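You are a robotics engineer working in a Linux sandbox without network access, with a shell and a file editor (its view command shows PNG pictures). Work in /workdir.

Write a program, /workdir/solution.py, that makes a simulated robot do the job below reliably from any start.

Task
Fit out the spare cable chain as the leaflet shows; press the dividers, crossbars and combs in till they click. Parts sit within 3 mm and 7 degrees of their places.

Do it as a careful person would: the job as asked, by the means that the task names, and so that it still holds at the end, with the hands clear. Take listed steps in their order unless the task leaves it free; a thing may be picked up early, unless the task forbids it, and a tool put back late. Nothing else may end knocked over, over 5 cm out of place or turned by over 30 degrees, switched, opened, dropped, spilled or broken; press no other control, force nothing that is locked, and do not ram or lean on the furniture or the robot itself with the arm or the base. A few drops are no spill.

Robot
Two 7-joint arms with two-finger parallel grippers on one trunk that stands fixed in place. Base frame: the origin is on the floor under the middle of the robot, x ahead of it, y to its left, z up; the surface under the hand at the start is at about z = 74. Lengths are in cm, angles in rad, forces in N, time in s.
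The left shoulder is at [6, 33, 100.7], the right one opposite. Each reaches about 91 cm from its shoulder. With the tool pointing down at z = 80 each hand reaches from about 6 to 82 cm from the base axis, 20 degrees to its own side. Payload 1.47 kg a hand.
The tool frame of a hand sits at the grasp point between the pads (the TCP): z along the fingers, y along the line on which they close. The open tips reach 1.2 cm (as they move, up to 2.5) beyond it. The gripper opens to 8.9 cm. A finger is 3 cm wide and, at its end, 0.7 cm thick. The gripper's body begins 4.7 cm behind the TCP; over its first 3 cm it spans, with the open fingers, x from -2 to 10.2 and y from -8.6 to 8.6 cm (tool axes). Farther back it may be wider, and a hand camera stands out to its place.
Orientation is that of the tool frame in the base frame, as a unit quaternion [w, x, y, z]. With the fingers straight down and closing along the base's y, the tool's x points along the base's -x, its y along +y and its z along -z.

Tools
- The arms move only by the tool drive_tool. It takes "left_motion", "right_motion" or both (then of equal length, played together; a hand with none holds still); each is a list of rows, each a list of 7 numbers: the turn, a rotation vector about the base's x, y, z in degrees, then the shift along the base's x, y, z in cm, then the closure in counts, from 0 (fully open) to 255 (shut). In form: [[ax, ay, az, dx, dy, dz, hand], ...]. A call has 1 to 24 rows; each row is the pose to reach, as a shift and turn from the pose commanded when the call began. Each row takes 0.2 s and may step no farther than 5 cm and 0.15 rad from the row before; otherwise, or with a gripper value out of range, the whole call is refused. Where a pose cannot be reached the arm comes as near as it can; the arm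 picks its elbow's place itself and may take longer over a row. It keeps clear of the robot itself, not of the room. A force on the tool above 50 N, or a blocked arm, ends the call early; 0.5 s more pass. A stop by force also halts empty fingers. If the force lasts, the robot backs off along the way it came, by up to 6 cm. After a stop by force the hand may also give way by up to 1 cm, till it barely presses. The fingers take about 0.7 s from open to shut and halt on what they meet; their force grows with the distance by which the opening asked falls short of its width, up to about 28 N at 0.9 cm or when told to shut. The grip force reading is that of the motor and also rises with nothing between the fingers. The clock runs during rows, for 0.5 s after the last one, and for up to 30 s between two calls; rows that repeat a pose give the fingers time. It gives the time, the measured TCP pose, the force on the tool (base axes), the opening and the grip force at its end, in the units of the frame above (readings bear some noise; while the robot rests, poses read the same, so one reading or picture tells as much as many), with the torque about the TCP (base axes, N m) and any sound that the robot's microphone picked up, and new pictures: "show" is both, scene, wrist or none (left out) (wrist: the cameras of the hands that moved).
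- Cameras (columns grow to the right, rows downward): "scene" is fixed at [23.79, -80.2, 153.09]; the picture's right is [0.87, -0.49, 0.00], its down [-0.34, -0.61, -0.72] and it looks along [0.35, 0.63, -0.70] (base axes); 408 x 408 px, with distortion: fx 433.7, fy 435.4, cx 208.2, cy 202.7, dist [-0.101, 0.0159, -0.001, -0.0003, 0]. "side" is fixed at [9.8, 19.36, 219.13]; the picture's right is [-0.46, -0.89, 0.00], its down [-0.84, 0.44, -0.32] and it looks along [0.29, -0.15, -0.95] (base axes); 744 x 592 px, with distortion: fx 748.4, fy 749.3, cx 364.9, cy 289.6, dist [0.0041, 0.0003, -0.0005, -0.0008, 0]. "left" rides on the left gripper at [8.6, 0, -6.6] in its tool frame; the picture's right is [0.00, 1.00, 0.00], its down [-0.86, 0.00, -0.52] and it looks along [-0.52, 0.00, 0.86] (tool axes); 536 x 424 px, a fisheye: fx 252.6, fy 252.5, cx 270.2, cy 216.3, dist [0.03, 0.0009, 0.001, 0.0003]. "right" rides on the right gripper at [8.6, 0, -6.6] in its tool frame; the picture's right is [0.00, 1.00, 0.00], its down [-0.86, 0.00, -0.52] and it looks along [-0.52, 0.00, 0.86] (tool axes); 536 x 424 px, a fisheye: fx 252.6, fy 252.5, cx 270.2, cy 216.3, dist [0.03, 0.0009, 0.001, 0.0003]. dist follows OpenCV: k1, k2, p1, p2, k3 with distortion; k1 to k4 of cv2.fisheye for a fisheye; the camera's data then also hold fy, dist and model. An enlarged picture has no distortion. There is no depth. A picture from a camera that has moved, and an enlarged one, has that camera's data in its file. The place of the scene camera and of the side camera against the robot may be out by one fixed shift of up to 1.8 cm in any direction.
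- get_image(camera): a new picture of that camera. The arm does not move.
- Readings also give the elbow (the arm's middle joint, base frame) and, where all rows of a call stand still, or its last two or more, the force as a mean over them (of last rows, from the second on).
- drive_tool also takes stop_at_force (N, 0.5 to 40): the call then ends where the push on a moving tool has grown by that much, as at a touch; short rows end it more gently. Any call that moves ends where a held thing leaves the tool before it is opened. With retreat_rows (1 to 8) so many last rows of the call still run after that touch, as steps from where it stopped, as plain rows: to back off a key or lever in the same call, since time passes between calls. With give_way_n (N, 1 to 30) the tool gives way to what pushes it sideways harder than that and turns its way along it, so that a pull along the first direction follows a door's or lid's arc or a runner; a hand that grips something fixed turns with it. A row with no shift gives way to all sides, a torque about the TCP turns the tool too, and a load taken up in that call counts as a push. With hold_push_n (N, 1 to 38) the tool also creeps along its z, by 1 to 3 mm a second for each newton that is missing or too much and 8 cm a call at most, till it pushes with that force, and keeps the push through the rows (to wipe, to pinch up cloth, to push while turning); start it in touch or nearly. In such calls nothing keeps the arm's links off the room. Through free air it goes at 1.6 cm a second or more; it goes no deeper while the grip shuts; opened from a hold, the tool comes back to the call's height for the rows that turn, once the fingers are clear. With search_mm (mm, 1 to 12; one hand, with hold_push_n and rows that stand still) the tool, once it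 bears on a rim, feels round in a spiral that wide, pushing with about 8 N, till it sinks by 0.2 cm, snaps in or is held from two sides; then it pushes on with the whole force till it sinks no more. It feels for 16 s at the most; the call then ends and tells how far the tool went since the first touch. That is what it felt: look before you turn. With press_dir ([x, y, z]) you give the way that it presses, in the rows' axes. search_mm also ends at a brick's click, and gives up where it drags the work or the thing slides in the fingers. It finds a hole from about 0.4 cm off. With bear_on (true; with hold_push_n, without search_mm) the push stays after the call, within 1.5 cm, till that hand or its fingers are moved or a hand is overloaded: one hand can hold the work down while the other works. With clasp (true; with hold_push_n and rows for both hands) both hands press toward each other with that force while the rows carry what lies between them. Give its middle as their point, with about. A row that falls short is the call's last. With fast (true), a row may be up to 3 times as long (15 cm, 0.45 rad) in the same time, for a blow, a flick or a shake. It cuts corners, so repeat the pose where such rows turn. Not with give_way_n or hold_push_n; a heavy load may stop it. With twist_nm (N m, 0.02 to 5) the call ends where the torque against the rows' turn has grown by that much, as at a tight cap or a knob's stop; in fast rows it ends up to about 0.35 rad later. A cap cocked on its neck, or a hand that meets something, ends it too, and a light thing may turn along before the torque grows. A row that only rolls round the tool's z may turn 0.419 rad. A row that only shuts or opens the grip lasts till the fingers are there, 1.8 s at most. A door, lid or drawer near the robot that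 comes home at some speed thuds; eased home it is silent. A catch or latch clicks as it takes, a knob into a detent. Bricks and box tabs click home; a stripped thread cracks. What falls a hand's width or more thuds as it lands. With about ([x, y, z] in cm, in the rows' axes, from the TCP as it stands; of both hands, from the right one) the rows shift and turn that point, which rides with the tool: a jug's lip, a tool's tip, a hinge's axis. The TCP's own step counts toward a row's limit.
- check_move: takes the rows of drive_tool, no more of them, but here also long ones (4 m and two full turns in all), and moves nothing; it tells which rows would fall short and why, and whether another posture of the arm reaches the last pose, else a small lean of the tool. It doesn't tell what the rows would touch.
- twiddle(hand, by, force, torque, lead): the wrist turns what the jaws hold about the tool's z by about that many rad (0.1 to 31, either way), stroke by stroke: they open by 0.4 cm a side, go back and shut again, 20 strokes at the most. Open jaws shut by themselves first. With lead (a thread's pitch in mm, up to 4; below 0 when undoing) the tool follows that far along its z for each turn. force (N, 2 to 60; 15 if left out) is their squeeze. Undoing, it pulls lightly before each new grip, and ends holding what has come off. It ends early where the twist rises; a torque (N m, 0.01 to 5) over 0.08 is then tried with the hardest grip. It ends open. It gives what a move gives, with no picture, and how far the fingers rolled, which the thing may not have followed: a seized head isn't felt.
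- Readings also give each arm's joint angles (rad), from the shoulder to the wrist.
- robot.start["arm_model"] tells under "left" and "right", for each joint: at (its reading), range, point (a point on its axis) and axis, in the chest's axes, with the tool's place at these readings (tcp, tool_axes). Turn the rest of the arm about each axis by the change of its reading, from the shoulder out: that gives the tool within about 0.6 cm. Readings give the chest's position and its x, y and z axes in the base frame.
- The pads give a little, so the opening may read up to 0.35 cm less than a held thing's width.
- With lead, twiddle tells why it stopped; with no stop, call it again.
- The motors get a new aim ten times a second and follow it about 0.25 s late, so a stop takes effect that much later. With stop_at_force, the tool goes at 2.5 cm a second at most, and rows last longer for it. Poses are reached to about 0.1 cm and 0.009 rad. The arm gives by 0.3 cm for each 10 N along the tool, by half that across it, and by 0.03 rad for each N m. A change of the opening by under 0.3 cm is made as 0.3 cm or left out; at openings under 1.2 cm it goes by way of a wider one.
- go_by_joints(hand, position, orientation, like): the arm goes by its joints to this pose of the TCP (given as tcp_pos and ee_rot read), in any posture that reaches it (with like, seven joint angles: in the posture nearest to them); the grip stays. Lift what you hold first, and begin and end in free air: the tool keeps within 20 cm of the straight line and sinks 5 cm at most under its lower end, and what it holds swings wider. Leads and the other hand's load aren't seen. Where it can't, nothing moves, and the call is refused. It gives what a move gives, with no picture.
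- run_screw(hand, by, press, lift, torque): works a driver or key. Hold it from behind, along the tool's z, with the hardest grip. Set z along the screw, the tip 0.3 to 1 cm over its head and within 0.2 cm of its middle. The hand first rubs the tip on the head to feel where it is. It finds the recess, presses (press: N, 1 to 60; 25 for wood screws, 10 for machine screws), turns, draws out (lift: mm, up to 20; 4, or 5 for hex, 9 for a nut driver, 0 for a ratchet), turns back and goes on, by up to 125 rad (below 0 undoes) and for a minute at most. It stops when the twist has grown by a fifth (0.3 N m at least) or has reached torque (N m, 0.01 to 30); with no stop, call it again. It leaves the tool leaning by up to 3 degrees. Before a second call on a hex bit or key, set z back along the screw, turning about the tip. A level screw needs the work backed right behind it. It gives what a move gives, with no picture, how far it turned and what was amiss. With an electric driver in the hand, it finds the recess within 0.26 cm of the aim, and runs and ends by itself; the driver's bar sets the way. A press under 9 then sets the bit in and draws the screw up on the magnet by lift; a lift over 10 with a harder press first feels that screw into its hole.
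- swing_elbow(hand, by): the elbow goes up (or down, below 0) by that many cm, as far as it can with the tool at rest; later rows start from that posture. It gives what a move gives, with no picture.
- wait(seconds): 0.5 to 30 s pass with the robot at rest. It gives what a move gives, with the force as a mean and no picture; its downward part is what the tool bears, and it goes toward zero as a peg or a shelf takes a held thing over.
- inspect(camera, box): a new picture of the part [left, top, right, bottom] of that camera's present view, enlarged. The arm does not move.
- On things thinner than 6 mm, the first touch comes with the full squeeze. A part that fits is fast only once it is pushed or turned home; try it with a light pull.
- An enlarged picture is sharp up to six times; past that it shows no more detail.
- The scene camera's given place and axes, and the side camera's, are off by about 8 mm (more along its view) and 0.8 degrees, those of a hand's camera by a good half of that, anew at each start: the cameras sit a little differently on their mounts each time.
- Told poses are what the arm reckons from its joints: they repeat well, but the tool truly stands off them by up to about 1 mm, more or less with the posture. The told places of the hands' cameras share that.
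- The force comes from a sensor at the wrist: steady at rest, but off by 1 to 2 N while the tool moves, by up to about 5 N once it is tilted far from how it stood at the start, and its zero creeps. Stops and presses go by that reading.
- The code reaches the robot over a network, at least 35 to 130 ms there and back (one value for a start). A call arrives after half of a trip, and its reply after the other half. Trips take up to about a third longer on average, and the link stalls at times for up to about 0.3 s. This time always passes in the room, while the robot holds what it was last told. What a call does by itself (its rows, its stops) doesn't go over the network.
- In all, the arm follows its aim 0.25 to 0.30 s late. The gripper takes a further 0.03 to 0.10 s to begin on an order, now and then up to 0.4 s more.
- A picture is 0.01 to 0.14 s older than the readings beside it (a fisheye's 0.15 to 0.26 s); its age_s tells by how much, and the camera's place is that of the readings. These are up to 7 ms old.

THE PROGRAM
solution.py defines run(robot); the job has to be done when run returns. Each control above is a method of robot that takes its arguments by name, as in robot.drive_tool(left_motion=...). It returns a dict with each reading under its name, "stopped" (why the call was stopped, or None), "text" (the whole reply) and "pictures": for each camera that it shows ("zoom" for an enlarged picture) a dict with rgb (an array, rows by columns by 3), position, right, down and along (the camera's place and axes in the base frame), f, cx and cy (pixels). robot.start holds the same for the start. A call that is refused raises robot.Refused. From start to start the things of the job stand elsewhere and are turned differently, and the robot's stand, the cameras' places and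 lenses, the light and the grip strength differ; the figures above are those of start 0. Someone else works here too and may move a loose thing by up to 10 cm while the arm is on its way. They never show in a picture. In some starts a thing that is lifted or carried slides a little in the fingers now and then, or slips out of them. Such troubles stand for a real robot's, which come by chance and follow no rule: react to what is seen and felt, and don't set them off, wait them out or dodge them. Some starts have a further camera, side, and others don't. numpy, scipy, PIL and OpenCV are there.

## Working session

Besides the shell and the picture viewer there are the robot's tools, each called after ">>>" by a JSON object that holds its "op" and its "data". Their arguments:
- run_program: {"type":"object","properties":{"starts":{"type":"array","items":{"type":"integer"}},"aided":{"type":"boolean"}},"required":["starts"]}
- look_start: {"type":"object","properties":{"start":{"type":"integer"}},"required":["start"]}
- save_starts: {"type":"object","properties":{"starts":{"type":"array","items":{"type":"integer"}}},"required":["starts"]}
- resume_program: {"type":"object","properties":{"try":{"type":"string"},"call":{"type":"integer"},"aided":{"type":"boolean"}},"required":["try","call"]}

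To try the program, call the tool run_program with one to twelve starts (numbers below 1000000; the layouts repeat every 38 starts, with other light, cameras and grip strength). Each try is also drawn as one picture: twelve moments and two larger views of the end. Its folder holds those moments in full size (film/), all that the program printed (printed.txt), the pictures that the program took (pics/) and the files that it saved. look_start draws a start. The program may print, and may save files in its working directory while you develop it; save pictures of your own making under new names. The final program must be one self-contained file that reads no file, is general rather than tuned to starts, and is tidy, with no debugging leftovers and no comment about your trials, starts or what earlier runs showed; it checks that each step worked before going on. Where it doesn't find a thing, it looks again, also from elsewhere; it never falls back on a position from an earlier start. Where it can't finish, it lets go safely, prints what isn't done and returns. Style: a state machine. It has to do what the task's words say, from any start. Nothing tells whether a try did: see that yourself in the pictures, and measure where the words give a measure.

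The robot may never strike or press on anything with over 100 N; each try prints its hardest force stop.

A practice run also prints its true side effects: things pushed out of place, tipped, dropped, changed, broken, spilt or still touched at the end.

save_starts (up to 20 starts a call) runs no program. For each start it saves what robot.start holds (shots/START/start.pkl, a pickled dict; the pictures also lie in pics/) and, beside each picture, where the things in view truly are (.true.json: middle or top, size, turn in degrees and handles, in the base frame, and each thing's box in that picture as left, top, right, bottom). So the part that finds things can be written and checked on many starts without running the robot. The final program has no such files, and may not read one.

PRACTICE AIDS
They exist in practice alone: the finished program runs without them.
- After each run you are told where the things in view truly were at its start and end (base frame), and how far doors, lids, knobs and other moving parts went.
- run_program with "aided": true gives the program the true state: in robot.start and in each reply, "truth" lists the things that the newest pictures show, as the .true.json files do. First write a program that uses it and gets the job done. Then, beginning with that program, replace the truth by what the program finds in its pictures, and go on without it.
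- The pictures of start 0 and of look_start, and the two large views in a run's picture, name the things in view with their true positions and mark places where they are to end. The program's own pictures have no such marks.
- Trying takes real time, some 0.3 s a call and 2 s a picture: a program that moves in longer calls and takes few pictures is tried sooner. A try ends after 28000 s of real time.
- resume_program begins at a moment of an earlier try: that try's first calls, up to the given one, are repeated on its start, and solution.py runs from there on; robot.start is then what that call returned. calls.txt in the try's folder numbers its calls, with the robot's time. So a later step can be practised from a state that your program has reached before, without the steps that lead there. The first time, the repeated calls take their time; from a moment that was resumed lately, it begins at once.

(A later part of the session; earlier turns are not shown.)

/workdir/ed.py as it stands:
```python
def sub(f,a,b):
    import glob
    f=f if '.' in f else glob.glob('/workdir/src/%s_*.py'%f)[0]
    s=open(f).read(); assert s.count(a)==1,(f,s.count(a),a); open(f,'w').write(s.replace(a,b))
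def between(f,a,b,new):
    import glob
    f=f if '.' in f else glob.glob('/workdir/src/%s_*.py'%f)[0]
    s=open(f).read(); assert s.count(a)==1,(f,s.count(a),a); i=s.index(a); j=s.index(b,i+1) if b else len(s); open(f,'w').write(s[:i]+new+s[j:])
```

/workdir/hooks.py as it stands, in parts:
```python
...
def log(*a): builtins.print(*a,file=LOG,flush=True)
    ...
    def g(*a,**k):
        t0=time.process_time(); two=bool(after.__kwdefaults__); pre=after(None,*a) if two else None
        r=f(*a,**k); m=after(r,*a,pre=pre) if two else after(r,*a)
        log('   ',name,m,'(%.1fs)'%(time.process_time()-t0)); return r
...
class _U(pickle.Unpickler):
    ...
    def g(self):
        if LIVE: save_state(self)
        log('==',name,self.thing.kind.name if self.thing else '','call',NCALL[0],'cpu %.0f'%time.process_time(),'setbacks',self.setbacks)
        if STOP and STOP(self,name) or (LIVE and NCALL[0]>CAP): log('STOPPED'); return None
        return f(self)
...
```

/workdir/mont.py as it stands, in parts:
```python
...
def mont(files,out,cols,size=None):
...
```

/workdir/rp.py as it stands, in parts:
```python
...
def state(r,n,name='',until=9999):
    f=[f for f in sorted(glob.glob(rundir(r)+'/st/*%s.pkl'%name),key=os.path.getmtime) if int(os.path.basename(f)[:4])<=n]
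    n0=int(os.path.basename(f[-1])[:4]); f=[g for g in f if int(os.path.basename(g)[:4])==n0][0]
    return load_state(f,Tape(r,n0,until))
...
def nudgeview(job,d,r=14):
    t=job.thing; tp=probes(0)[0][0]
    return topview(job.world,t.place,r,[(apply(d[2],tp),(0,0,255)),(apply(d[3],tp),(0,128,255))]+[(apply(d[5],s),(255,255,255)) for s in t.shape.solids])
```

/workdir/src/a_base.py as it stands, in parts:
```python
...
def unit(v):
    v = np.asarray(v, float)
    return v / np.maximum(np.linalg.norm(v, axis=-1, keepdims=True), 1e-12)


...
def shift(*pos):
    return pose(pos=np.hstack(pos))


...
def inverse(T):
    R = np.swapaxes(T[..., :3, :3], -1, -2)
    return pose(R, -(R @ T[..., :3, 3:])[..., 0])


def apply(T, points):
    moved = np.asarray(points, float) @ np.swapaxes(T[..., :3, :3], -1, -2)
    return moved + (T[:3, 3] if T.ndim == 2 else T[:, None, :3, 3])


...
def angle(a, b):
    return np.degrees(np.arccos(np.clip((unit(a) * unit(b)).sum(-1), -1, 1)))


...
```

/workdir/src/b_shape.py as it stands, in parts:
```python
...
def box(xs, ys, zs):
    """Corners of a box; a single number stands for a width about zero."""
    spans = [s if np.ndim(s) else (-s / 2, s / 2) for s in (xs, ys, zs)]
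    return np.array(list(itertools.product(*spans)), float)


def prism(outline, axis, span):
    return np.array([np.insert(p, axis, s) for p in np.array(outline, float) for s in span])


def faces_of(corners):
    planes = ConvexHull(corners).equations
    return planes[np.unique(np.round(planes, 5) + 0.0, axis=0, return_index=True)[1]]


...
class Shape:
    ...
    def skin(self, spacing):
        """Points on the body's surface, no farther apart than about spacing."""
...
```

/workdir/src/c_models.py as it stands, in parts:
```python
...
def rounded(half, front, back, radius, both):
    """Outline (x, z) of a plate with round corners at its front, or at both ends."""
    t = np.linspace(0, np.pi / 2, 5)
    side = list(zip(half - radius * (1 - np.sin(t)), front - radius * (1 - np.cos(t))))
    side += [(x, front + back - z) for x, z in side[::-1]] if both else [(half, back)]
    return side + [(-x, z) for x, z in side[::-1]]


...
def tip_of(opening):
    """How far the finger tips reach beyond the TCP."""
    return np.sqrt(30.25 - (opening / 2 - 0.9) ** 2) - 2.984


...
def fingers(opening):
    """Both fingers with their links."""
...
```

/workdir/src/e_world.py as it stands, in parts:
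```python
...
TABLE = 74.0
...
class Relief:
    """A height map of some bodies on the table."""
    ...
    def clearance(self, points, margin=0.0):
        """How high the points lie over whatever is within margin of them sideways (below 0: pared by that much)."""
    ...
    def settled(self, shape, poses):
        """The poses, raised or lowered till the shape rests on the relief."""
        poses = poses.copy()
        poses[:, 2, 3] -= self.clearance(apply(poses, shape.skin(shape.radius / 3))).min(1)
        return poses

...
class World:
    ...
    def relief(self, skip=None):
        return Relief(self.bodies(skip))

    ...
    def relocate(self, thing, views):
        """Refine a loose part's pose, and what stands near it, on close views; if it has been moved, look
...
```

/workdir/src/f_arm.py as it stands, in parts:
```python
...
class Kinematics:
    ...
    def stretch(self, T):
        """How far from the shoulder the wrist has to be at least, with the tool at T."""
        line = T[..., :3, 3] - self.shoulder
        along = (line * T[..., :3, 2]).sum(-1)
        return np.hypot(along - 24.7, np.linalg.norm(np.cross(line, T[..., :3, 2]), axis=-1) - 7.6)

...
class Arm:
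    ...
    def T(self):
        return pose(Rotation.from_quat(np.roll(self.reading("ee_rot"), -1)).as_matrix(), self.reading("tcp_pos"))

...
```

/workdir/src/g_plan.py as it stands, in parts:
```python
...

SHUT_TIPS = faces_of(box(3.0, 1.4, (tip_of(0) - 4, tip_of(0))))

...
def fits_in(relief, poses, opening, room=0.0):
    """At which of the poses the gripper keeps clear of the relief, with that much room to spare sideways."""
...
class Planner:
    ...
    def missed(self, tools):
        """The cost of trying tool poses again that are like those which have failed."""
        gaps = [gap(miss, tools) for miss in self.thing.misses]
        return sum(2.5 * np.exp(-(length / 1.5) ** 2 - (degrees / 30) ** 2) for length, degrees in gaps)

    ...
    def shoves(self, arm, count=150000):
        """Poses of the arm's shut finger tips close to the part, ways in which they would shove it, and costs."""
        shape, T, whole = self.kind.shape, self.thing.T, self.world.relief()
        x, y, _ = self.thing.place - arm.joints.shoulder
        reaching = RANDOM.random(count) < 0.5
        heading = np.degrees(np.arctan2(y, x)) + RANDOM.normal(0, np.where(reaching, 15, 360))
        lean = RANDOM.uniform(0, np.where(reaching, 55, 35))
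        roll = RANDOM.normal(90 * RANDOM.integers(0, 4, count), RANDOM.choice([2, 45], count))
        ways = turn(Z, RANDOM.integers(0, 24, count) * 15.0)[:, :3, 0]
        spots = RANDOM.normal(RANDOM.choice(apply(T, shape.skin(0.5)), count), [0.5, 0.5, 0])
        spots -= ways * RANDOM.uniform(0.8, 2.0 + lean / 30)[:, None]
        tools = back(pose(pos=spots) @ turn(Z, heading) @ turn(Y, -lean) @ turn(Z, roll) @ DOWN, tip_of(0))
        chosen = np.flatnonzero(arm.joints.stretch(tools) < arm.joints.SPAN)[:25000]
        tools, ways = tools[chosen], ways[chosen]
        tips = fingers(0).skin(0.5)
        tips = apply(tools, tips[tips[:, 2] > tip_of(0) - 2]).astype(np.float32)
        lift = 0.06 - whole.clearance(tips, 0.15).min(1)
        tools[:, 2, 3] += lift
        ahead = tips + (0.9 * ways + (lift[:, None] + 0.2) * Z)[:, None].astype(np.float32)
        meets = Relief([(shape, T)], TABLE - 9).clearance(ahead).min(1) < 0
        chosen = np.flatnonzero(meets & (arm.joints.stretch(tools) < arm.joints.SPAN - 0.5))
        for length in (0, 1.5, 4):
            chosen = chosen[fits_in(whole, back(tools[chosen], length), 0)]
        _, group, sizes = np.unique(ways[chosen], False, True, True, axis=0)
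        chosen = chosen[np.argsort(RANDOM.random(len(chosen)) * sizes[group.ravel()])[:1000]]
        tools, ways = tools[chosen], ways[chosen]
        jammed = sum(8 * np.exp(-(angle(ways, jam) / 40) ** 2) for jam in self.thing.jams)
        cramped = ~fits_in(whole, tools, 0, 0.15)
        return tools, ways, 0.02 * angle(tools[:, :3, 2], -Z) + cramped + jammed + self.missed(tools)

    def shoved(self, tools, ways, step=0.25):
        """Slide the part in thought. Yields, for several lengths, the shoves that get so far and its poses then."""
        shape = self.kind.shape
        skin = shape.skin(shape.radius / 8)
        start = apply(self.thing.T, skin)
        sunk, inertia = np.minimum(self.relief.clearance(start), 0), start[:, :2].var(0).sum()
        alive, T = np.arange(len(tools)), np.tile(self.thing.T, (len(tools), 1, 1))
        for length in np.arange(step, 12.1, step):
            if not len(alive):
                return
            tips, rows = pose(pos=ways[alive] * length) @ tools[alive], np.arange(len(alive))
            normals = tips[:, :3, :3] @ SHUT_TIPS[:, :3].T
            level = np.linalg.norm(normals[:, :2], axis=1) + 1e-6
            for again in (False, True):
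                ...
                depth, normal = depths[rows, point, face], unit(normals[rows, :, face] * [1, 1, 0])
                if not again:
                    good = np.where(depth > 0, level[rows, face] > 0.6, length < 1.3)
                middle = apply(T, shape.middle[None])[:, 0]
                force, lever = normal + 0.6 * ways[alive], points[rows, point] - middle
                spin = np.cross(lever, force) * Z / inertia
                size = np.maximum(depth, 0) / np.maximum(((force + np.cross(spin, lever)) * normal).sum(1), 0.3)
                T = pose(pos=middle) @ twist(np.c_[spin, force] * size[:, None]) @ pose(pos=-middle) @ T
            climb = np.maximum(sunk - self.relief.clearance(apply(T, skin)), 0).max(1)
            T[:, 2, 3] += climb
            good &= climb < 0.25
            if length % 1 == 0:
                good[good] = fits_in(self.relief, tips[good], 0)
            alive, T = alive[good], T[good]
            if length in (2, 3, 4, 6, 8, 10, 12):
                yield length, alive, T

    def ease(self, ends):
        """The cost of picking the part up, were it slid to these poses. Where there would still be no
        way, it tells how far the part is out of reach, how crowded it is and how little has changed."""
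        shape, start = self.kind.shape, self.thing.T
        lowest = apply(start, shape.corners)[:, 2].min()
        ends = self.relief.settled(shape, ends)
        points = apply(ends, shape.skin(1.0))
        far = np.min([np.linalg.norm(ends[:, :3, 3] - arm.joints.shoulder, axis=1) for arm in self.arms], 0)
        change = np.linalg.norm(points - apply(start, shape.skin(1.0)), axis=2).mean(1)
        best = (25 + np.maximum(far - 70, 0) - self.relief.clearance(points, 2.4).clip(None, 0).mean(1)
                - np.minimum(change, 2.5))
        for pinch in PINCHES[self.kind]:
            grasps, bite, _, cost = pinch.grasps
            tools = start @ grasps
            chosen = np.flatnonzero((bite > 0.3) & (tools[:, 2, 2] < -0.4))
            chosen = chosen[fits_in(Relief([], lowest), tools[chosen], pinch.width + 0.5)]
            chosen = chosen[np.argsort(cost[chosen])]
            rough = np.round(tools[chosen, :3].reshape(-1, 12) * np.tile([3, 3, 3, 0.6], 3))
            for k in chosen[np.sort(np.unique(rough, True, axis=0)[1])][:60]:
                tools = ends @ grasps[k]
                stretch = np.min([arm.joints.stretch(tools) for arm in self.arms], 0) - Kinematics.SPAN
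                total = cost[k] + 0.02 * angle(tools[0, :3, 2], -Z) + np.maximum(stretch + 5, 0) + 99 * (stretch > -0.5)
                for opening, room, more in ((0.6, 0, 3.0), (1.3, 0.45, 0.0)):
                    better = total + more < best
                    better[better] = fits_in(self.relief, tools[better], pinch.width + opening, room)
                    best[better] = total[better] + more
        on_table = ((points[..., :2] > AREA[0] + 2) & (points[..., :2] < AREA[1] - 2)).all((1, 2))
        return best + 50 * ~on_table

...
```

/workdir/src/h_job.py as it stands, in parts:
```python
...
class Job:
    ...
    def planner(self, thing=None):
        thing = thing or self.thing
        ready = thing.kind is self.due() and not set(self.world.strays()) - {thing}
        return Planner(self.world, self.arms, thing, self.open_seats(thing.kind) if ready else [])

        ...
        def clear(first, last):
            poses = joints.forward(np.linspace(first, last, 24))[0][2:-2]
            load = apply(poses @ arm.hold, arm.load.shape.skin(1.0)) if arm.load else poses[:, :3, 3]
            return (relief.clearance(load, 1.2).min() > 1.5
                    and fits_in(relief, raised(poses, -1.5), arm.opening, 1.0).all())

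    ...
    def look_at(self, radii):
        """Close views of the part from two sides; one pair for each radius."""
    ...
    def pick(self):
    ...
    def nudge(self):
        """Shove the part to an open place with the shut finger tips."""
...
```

```bash
cd /workdir && python - <<'EOF'
exec(open('ed.py').read())
sub('g','''SHUT_TIPS = faces_of(box(3.0, 1.4, (tip_of(0) - 4, tip_of(0))))''','''SHUT_TIPS = faces_of(prism(rounded(1.55, tip_of(0), tip_of(0) - 4, 0.38, False), 1, (-0.7, 0.7)))''')
sub('g','''        ahead = tips + (0.9 * ways + (lift[:, None] + 0.2) * Z)[:, None].astype(np.float32)
        meets = Relief([(shape, T)], TABLE - 9).clearance(ahead).min(1) < 0
        chosen = np.flatnonzero(meets & (arm.joints.stretch(tools) < arm.joints.SPAN - 0.5))
''','''        ahead = tips + (0.9 * ways + lift[:, None] * Z)[:, None].astype(np.float32)
        catch = -Relief([(shape, T)], TABLE - 9).clearance(ahead).min(1)
        chosen = np.flatnonzero((catch > 0.2) & (arm.joints.stretch(tools) < arm.joints.SPAN - 0.5))
''')
sub('g','''        cramped = ~fits_in(whole, tools, 0, 0.15)
        return tools, ways, 0.02 * angle(tools[:, :3, 2], -Z) + cramped + jammed + self.missed(tools)''','''        doubt = ~fits_in(whole, tools, 0, 0.15) + 10 * np.maximum(0.45 - catch[chosen], 0)
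        return tools, ways, 0.02 * angle(tools[:, :3, 2], -Z) + doubt + jammed + self.missed(tools)''')
sub('g','if length in (2, 3, 4, 6, 8, 10, 12):','if length in (2, 2.5, 3, 4, 6, 8, 10, 12):')
EOF
cat > t15.py <<'EOF'
# relocate + plan offline on cached views
exec(open('rp.py').read()); ims=[]
for a in sys.argv[1:]:
    r,n=a.split(':'); job=state(r,int(n),'locate'); t=job.thing; t.misses=[]; t.jams=[]; t.setbacks=0
    job.world.relocate(t,next(job.look_at((5,)))); FITS.clear()
    log(r,n,t.kind.name,apply(inverse(job.world.chain),t.place),t.place,'tilt',angle(t.T[:3,2],Z))
    P=job.planner(); P.pick(); d=P.nudge()
    if d:
        tips=apply(d[2],fingers(0).corners); log('   tips z',tips[:,2].min()-TABLE,'y axis',d[2][:3,1],'z axis',d[2][:3,2])
        ims.append(nudgeview(job,d,t.shape.radius*2.5)); t.T=P.relief.settled(t.shape,d[5][None])[0]; job.planner().pick()
if ims: mont(ims,'v/a.png',min(3,len(ims)))
EOF
python t15.py 029_51:367 029_51:388 029_51:442 029_72:73 029_72:94 029_72:165 2>&1 | grep -v refit
```

```text
#368 476 go_by r 0  [45.9, -8.94, 92.8] F [-0.7, 0.0, 0.0] w 0.0 21.5 
#369 477 drive r 1  [45.9, -8.91, 92.85] F [-0.3, 0.3, 0.0] w 0.0 20.5 
#371 pic right [243, 71, 384, 212]
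#372 481 drive r 3  [52.25, -15.2, 92.88] F [0.1, 0.1, -0.3] w 0.0 20.5 
#374 pic right [155, 71, 296, 212]
    relocate True 0.79 d[-0.06 -0.11 -0.14] r[-15.9   0.5   0.4] at [53.16 -7.61 75.35] tilt 76 truth-d [ 0.14 -0.09  0.05] tilt 73 (1.2s)
029_51 367 divider [-3.2  -7.71  1.38] [53.16 -7.61 75.35] tilt 75.58073322987015
    pick None (0.6s)
    nudge ('cost 28.8', 'right', array([ 0.5, -1.9]), 'tilt 8', 'moves', array([ 0.3, -0.6]), 'turn 22') (1.3s)
   tips z 1.2271516988792825 y axis [-0.24  0.97 -0.  ] z axis [ 0.14  0.03 -0.99]
    pick None (0.0s)
#389 507 drive l 3  [53.76, -5.45, 89.13] F [-0.3, 0.4, -0.4] w 0.0 20.8 
#390 508 drive l 1  [53.79, -5.5, 88.92] F [-0.3, 0.4, -0.1] w 0.0 21.2 
#391 511 go_by l 0  [35.98, 39.95, 99.97] F [0.2, -0.1, -0.1] w 0.0 20.6 
#392 513 go_by r 0  [45.95, -9.64, 92.67] F [-0.5, -0.1, 0.1] w 0.0 20.9 
#393 514 drive r 1  [45.9, -9.5, 92.69] F [-0.4, -0.2, -0.2] w 0.0 20.8 
#395 pic right [243, 71, 384, 212]
#396 518 drive r 3  [52.19, -15.74, 92.75] F [-0.1, 0.3, -0.3] w 0.0 21.4 
#397 518 drive r 1  [52.32, -15.96, 92.77] F [-0.3, 0.2, 0.0] w 0.0 20.7 
#399 pic right [155, 71, 296, 212]
    relocate True 0.78 d[-0.26 -0.2  -0.15] r[-5.1  0.8  9.3] at [53.01 -8.36 75.22] tilt 79 truth-d [ 0.09 -0.04  0.08] tilt 79 (1.0s)
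029_51 388 divider [-3.36 -8.4   1.29] [53.01 -8.36 75.22] tilt 79.24011251388477
    pick None (0.0s)
    nudge ('cost 9.4', 'left', array([-0.5,  1.9]), 'tilt 6', 'moves', array([0.1, 1.4]), 'turn 2') (1.1s)
   tips z 1.2812023182631407 y axis [-0.24 -0.97  0.11] z axis [-0.03 -0.1  -0.99]
    pick right lay pinch3 cost 12.4 gap 0.5 tilt 11 bite 0.50 (0.3s)
#443 583 drive r 3  [55.89, -6.28, 88.91] F [-0.3, 0.4, -0.5] w 0.0 21.3 
#444 585 go_by r 0  [46.53, -9.22, 92.72] F [-0.4, 0.0, -0.5] w 0.0 21.3 
#445 586 drive r 1  [46.53, -9.22, 92.71] F [-0.3, -0.2, -0.2] w 0.0 20.8 
#447 pic right [242, 71, 384, 212]
#448 588 drive r 3  [52.87, -15.58, 92.78] F [-0.3, 0.0, -0.4] w 0.0 21.1 
#450 pic right [155, 70, 296, 212]
    relocate True 0.78 d[-0.62 -0.36 -0.2 ] r[-2.9  0.5 23.4] at [53.24 -8.2  75.24] tilt 79 truth-d [ 0.06 -0.1   0.06] tilt 78 (2.3s)
029_51 442 divider [-3.15 -8.25  1.29] [53.24 -8.2  75.24] tilt 79.24698305956322
    pick None (0.0s)
    nudge ('cost 9.5', 'left', array([-0.5,  1.9]), 'tilt 6', 'moves', array([-0.2,  1.3]), 'turn 6') (1.2s)
   tips z 1.3058391136199248 y axis [0.11 0.99 0.  ] z axis [ 0.11 -0.01 -0.99]
    pick right lay pinch3 cost 12.4 gap 0.5 tilt 11 bite 0.50 (0.3s)
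#74 71 go_by r 0  [36.11, -39.92, 99.98] F [0.6, -0.1, -0.3] w 8.88 0.1 
#75 73 go_by l 0  [56.64, 11.62, 92.91] F [-0.1, 0.2, 0.1] w 8.88 0.2 
#76 74 drive l 1  [56.61, 11.67, 92.96] F [-0.1, 0.0, 0.3] w 8.88 0.0 
#78 pic left [244, 71, 385, 212]
#79 76 drive l 3  [50.17, 5.43, 93.02] F [-0.4, 0.3, 0.0] w 8.88 0.0 
#81 pic left [156, 70, 297, 211]
    relocate True 0.75 d[0.04 0.07 0.11] r[ 8.1 -2.3  0.6] at [58.37  4.01 75.45] tilt 74 truth-d [ 0.13 -0.11  0.05] tilt 74 (0.8s)
029_72 73 divider [ -2.96 -11.07   1.48] [58.37  4.01 75.45] tilt 73.75469388465145
    pick None (0.0s)
    nudge ('cost 29.3', 'left', array([-0.5,  1.9]), 'tilt 0', 'moves', array([-0.4,  0.2]), 'turn 4') (1.5s)
   tips z 1.2336822134188736 y axis [-0.99  0.11 -0.  ] z axis [ 0. -0. -1.]
    pick None (0.0s)
#95 98 drive l 2  [60.33, 5.96, 88.9] F [-0.1, 0.3, -0.6] w 0.0 22.7 
#96 99 drive l 1  [60.41, 5.79, 89.02] F [0.0, 0.2, 0.0] w 0.0 22.7 
#97 102 go_by l 0  [56.38, 11.74, 92.96] F [0.3, -0.1, 0.5] w 0.0 22.6 
#98 102 drive l 1  [56.39, 11.75, 92.93] F [-0.2, -0.4, 0.1] w 0.0 22.3 
#100 pic left [244, 72, 385, 213]
#101 105 drive l 3  [50.03, 5.5, 92.96] F [0.9, 0.2, -0.4] w 0.0 22.7 
#103 pic left [156, 71, 297, 212]
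    relocate True 0.68 d[-0.03 -0.12  0.1 ] r[0.4 2.8 1.6] at [58.11  3.94 75.39] tilt 74 truth-d [ 0.09 -0.04  0.11] tilt 70 (0.9s)
029_72 94 divider [ -3.25 -11.11   1.42] [58.11  3.94 75.39] tilt 74.17726850208692
    pick left lay pinch3 cost 19.2 gap 0.5 tilt 16 bite 0.16 (0.2s)
    nudge ('cost 29.0', 'right', array([-1. ,  1.7]), 'tilt 13', 'moves', array([0.1, 0.6]), 'turn 12') (1.3s)
   tips z 1.2255063365953305 y axis [ 0.26  0.94 -0.22] z axis [-0.03 -0.22 -0.98]
    pick None (0.0s)
#166 191 drive l 3  [60.37, 2.0, 89.14] F [-0.3, 0.1, 0.2] w 0.0 22.7 
#167 192 drive l 1  [60.32, 2.13, 88.97] F [-0.3, 0.2, -0.1] w 0.0 22.8 
#168 195 go_by l 0  [56.06, 12.56, 92.85] F [0.0, -0.2, -0.1] w 0.0 22.6 
#169 196 drive l 1  [56.08, 12.52, 92.93] F [0.0, -0.5, 0.3] w 0.0 22.8 
#171 pic left [243, 71, 384, 212]
#172 198 drive l 3  [49.67, 6.27, 93.04] F [-0.1, -0.2, 0.1] w 0.0 23.1 
#174 pic left [156, 70, 297, 211]
    relocate True 0.67 d[-0.03  0.   -0.07] r[-1.3 -0.8 -0.2] at [57.8   4.83 75.23] tilt 79 truth-d [ 0.1  -0.03  0.07] tilt 79 (0.9s)
029_72 165 divider [ -3.53 -10.24   1.29] [57.8   4.83 75.23] tilt 79.32934581864022
    pick None (0.0s)
    nudge ('cost 10.7', 'right', array([ 0., -2.]), 'tilt 10', 'moves', array([ 0.3, -1.2]), 'turn 6') (1.1s)
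   tips z 1.207451720123018 y axis [ 0.47 -0.86 -0.17] z axis [-0.11  0.14 -0.98]
    pick left lay pinch3 cost 10.4 gap 0.8 tilt 11 bite 0.50 (0.5s)
```

```bash
cd /workdir && python - <<'EOF'
exec(open('ed.py').read())
sub('g','if length in (2, 2.5, 3, 4, 6, 8, 10, 12):','if length in (1, 1.5, 2, 2.5, 3, 4, 6, 8, 10, 12):')
EOF
python t15.py 029_51:367 029_51:388 029_51:442 029_72:73 029_72:94 029_72:165 2>&1 | grep -v "refit\|^#"
```

```text
    relocate True 0.79 d[-0.06 -0.11 -0.14] r[-15.9   0.5   0.4] at [53.16 -7.61 75.35] tilt 76 truth-d [ 0.14 -0.09  0.05] tilt 73 (1.1s)
029_51 367 divider [-3.2  -7.71  1.38] [53.16 -7.61 75.35] tilt 75.58073322987015
    pick None (0.6s)
    nudge ('cost 28.2', 'right', array([ 0.3, -1. ]), 'tilt 2', 'moves', array([ 0.1, -0.2]), 'turn 6') (1.3s)
   tips z 1.2272269157950007 y axis [ 0.19 -0.98 -0.03] z axis [-0.01  0.03 -1.  ]
    pick None (0.0s)
    relocate True 0.78 d[-0.26 -0.2  -0.15] r[-5.1  0.8  9.3] at [53.01 -8.36 75.22] tilt 79 truth-d [ 0.09 -0.04  0.08] tilt 79 (0.9s)
029_51 388 divider [-3.36 -8.4   1.29] [53.01 -8.36 75.22] tilt 79.24011251388477
    pick None (0.0s)
    nudge ('cost 9.4', 'left', array([-0.5,  1.9]), 'tilt 6', 'moves', array([0.1, 1.4]), 'turn 2') (1.1s)
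   tips z 1.2812023182631407 y axis [-0.24 -0.97  0.11] z axis [-0.03 -0.1  -0.99]
    pick right lay pinch3 cost 12.4 gap 0.5 tilt 11 bite 0.50 (0.3s)
    relocate True 0.78 d[-0.62 -0.36 -0.2 ] r[-2.9  0.5 23.4] at [53.24 -8.2  75.24] tilt 79 truth-d [ 0.06 -0.1   0.06] tilt 78 (2.2s)
029_51 442 divider [-3.15 -8.25  1.29] [53.24 -8.2  75.24] tilt 79.24698305956322
    pick None (0.0s)
    nudge ('cost 9.2', 'right', array([-1.1,  1.1]), 'tilt 18', 'moves', array([-0.2,  0.6]), 'turn 1') (1.2s)
   tips z 1.2546449928992303 y axis [ 0.01  0.96 -0.29] z axis [-0.12 -0.29 -0.95]
    pick None (0.0s)
    relocate True 0.75 d[0.04 0.07 0.11] r[ 8.1 -2.3  0.6] at [58.37  4.01 75.45] tilt 74 truth-d [ 0.13 -0.11  0.05] tilt 74 (0.8s)
029_72 73 divider [ -2.96 -11.07   1.48] [58.37  4.01 75.45] tilt 73.75469388465145
    pick None (0.0s)
    nudge ('cost 27.5', 'left', array([-1. ,  0.3]), 'tilt 1', 'moves', array([-0.2, -0. ]), 'turn 5') (1.5s)
   tips z 1.2162726033288322 y axis [0.99 0.13 0.02] z axis [ 0.02 -0.   -1.  ]
    pick None (0.0s)
    relocate True 0.68 d[-0.03 -0.12  0.1 ] r[0.4 2.8 1.6] at [58.11  3.94 75.39] tilt 74 truth-d [ 0.09 -0.04  0.11] tilt 70 (0.9s)
029_72 94 divider [ -3.25 -11.11   1.42] [58.11  3.94 75.39] tilt 74.17726850208692
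    pick left lay pinch3 cost 19.2 gap 0.5 tilt 16 bite 0.16 (0.2s)
    nudge ('cost 28.4', 'left', array([-1.,  0.]), 'tilt 2', 'moves', array([-0.2, -0. ]), 'turn 0') (1.3s)
   tips z 1.2243577012582847 y axis [ 1.    0.02 -0.04] z axis [-0.04 -0.   -1.  ]
    pick left lay pinch3 cost 19.2 gap 0.5 tilt 16 bite 0.16 (0.2s)
    relocate True 0.67 d[-0.03  0.   -0.07] r[-1.3 -0.8 -0.2] at [57.8   4.83 75.23] tilt 79 truth-d [ 0.1  -0.03  0.07] tilt 79 (0.9s)
029_72 165 divider [ -3.53 -10.24   1.29] [57.8   4.83 75.23] tilt 79.32934581864022
    pick None (0.0s)
    nudge ('cost 10.7', 'right', array([ 0., -2.]), 'tilt 10', 'moves', array([ 0.3, -1.2]), 'turn 6') (1.1s)
   tips z 1.207451720123018 y axis [ 0.47 -0.86 -0.17] z axis [-0.11  0.14 -0.98]
    pick left lay pinch3 cost 10.4 gap 0.8 tilt 11 bite 0.50 (0.5s)
```

```bash
cd /workdir && cat > t16.py <<'EOF'
exec(open('rp.py').read()); ims=[]
r,n=sys.argv[1].split(':'); job=state(r,int(n),'locate'); t=job.thing; t.misses=[]; t.jams=[]; t.setbacks=0
job.world.relocate(t,next(job.look_at((5,)))); P=job.planner()
d=unit(t.T[:3,2]*[1,1,0]); log('prong dir',d)
ends=np.array([shift(d*s)@t.T for s in np.arange(0,1.6,.2)])
sk=t.shape.skin(t.shape.radius/8)
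log('clear',P.relief.clearance(apply(ends,sk)).min(1)); log('ease',P.ease(ends))
for e in P.relief.settled(t.shape,ends):
    T0=t.T; t.T=e; job.planner().pick(); t.T=T0
for arm in job.arms:
    tools,ways,costs=P.shoves(arm); g=angle(ways,d)<25; log(arm.hand,len(ways),g.sum(),np.sort(costs[g])[:10])
    for L,alive,T in P.shoved(tools[g],ways[g]): log(L,len(alive),np.sort((T-t.T)[:,:3,3]@d)[::-1][:5], np.sort(P.ease(T))[:5] if len(T) else '')
EOF
python t16.py 029_72:73 | grep -v "^#"
```

```text
    refit_chain True 0.68 n653 moved [ 0.06  0.03 -0.04] now [61.33 15.07 73.97] r[ 0.  0. -0.] (0.2s)
    relocate True 0.75 d[0.04 0.07 0.11] r[ 8.1 -2.3  0.6] at [58.37  4.01 75.45] tilt 74 truth-d [ 0.13 -0.11  0.05] tilt 74 (1.0s)
prong dir [-0.18 -0.98  0.  ]
clear [-0.04 -0.11 -0.16 -0.63 -0.69 -0.75 -0.8  -3.96]
ease [27.88 27.77 27.57  7.15  7.15  7.15  7.15  4.15]
    pick None (0.3s)
    pick left lay pinch3 cost 15.2 gap 0.5 tilt 17 bite 0.24 (0.4s)
    pick left pass pinch4 cost 12.4 gap 0.5 tilt 27 bite 0.32 (0.4s)
    pick left lay pinch3 cost 10.3 gap 0.8 tilt 20 bite 0.78 (0.7s)
    pick left lay pinch3 cost 10.3 gap 0.8 tilt 20 bite 0.78 (0.7s)
    pick left pass pinch4 cost 10.3 gap 1.3 tilt 27 bite 0.32 (0.7s)
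    pick left pass pinch4 cost 10.3 gap 1.3 tilt 27 bite 0.32 (0.6s)
    pick left lay pinch3 cost 9.8 gap 1.3 tilt 20 bite 0.63 (2.5s)
left 399 72 [0.44 0.78 1.23 1.23 1.28 1.31 1.45 1.48 1.51 1.51]
1.0 23 [0.45 0.33 0.28 0.22 0.15] [27.51 27.63 27.67 27.73 27.75]
1.5 1 [0.13] [28.09]
right 481 64 [0.04 0.2  0.7  0.7  1.11 1.11 1.17 1.17 1.21 1.29]
1.0 21 [0.29 0.25 0.22 0.15 0.15] [27.69 27.71 27.71 27.72 27.73]
1.5 2 [0.27 0.12] [26.98 28.08]
2.0 0 [] 
```

```bash
cd /workdir && python - <<'EOF'
exec(open('ed.py').read())
sub('g','if length in (1, 1.5, 2, 2.5, 3, 4, 6, 8, 10, 12):','if 1 <= length <= 2 or length in (2.5, 3, 4, 6, 8, 10, 12):')
sub('g','np.minimum(self.relief.clearance(start), 0), start','np.minimum(self.relief.clearance(start, -0.15), 0), start')
sub('g','sunk - self.relief.clearance(apply(T, skin)), 0)','sunk - self.relief.clearance(apply(T, skin), -0.15), 0)')
sub('g','''                - np.minimum(change, 2.5))''','''                - 3 * np.minimum(change, 2.0) + 6 + 99 * (change < 0.6))''')
EOF
python t15.py 029_51:367 029_51:388 029_51:442 029_72:73 029_72:94 029_72:165 2>&1 | grep -v "refit\|^#"
```

```text
    relocate True 0.79 d[-0.06 -0.11 -0.14] r[-15.9   0.5   0.4] at [53.16 -7.61 75.35] tilt 76 truth-d [ 0.14 -0.09  0.05] tilt 73 (1.2s)
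029_51 367 divider [-3.2  -7.71  1.38] [53.16 -7.61 75.35] tilt 75.58073322987015
    pick None (0.6s)
    nudge ('cost 2.5', 'left', array([-1.1,  1.1]), 'tilt 2', 'moves', array([-0.3,  0. ]), 'turn 6') (1.3s)
   tips z 1.1874785409892041 y axis [ 0.31 -0.95  0.03] z axis [ 0.01 -0.03 -1.  ]
    pick None (0.0s)
    relocate True 0.78 d[-0.26 -0.2  -0.15] r[-5.1  0.8  9.3] at [53.01 -8.36 75.22] tilt 79 truth-d [ 0.09 -0.04  0.08] tilt 79 (1.0s)
029_51 388 divider [-3.36 -8.4   1.29] [53.01 -8.36 75.22] tilt 79.24011251388477
    pick None (0.0s)
    nudge ('cost 1.4', 'right', array([-0.5, -0.9]), 'tilt 4', 'moves', array([-0.1, -0.1]), 'turn 3') (1.2s)
   tips z 1.1900866647233386 y axis [ 0.96  0.27 -0.  ] z axis [ 0.02 -0.07 -1.  ]
    pick None (0.0s)
    relocate True 0.78 d[-0.62 -0.36 -0.2 ] r[-2.9  0.5 23.4] at [53.24 -8.2  75.24] tilt 79 truth-d [ 0.06 -0.1   0.06] tilt 78 (2.2s)
029_51 442 divider [-3.15 -8.25  1.29] [53.24 -8.2  75.24] tilt 79.24698305956322
    pick None (0.0s)
    nudge ('cost 2.0', 'right', array([-1.7, -0.5]), 'tilt 18', 'moves', array([-0.4, -0.2]), 'turn 8') (1.2s)
   tips z 1.1158062885721733 y axis [0.21 0.98 0.06] z axis [ 0.3  -0.01 -0.95]
    pick left pass pinch0 cost 4.2 gap 1.3 tilt 3 bite 0.93 (14.5s)
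    relocate True 0.75 d[0.04 0.07 0.11] r[ 8.1 -2.3  0.6] at [58.37  4.01 75.45] tilt 74 truth-d [ 0.13 -0.11  0.05] tilt 74 (0.8s)
029_72 73 divider [ -2.96 -11.07   1.48] [58.37  4.01 75.45] tilt 73.75469388465145
    pick None (0.0s)
    nudge ('cost 2.3', 'left', array([-1.4,  1.4]), 'tilt 10', 'moves', array([-0.7,  0.5]), 'turn 9') (1.6s)
   tips z 1.2231659297506923 y axis [ 0.91 -0.42  0.01] z axis [ 0.08  0.16 -0.98]
    pick right pass pinch0 cost 4.2 gap 1.3 tilt 3 bite 0.93 (13.9s)
    relocate True 0.68 d[-0.03 -0.12  0.1 ] r[0.4 2.8 1.6] at [58.11  3.94 75.39] tilt 74 truth-d [ 0.09 -0.04  0.11] tilt 70 (0.9s)
029_72 94 divider [ -3.25 -11.11   1.42] [58.11  3.94 75.39] tilt 74.17726850208692
    pick left lay pinch3 cost 19.2 gap 0.5 tilt 16 bite 0.16 (0.2s)
    nudge ('cost 2.2', 'left', array([-0.7, -0.7]), 'tilt 3', 'moves', array([-0.3, -0. ]), 'turn 8') (1.3s)
   tips z 1.1440803297581539 y axis [-0.84 -0.54 -0.02] z axis [ 0.04 -0.02 -1.  ]
    pick right pass pinch0 cost 4.2 gap 1.3 tilt 1 bite 0.93 (13.8s)
    relocate True 0.67 d[-0.03  0.   -0.07] r[-1.3 -0.8 -0.2] at [57.8   4.83 75.23] tilt 79 truth-d [ 0.1  -0.03  0.07] tilt 79 (0.9s)
029_72 165 divider [ -3.53 -10.24   1.29] [57.8   4.83 75.23] tilt 79.32934581864022
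    pick None (0.0s)
    nudge ('cost 1.5', 'right', array([0.3, 1. ]), 'tilt 3', 'moves', array([0. , 0.3]), 'turn 6') (1.1s)
   tips z 1.2040096832206473 y axis [ 0.4  -0.92  0.  ] z axis [ 0.04  0.02 -1.  ]
    pick right pass pinch0 cost 4.3 gap 1.3 tilt 4 bite 0.93 (14.2s)
```

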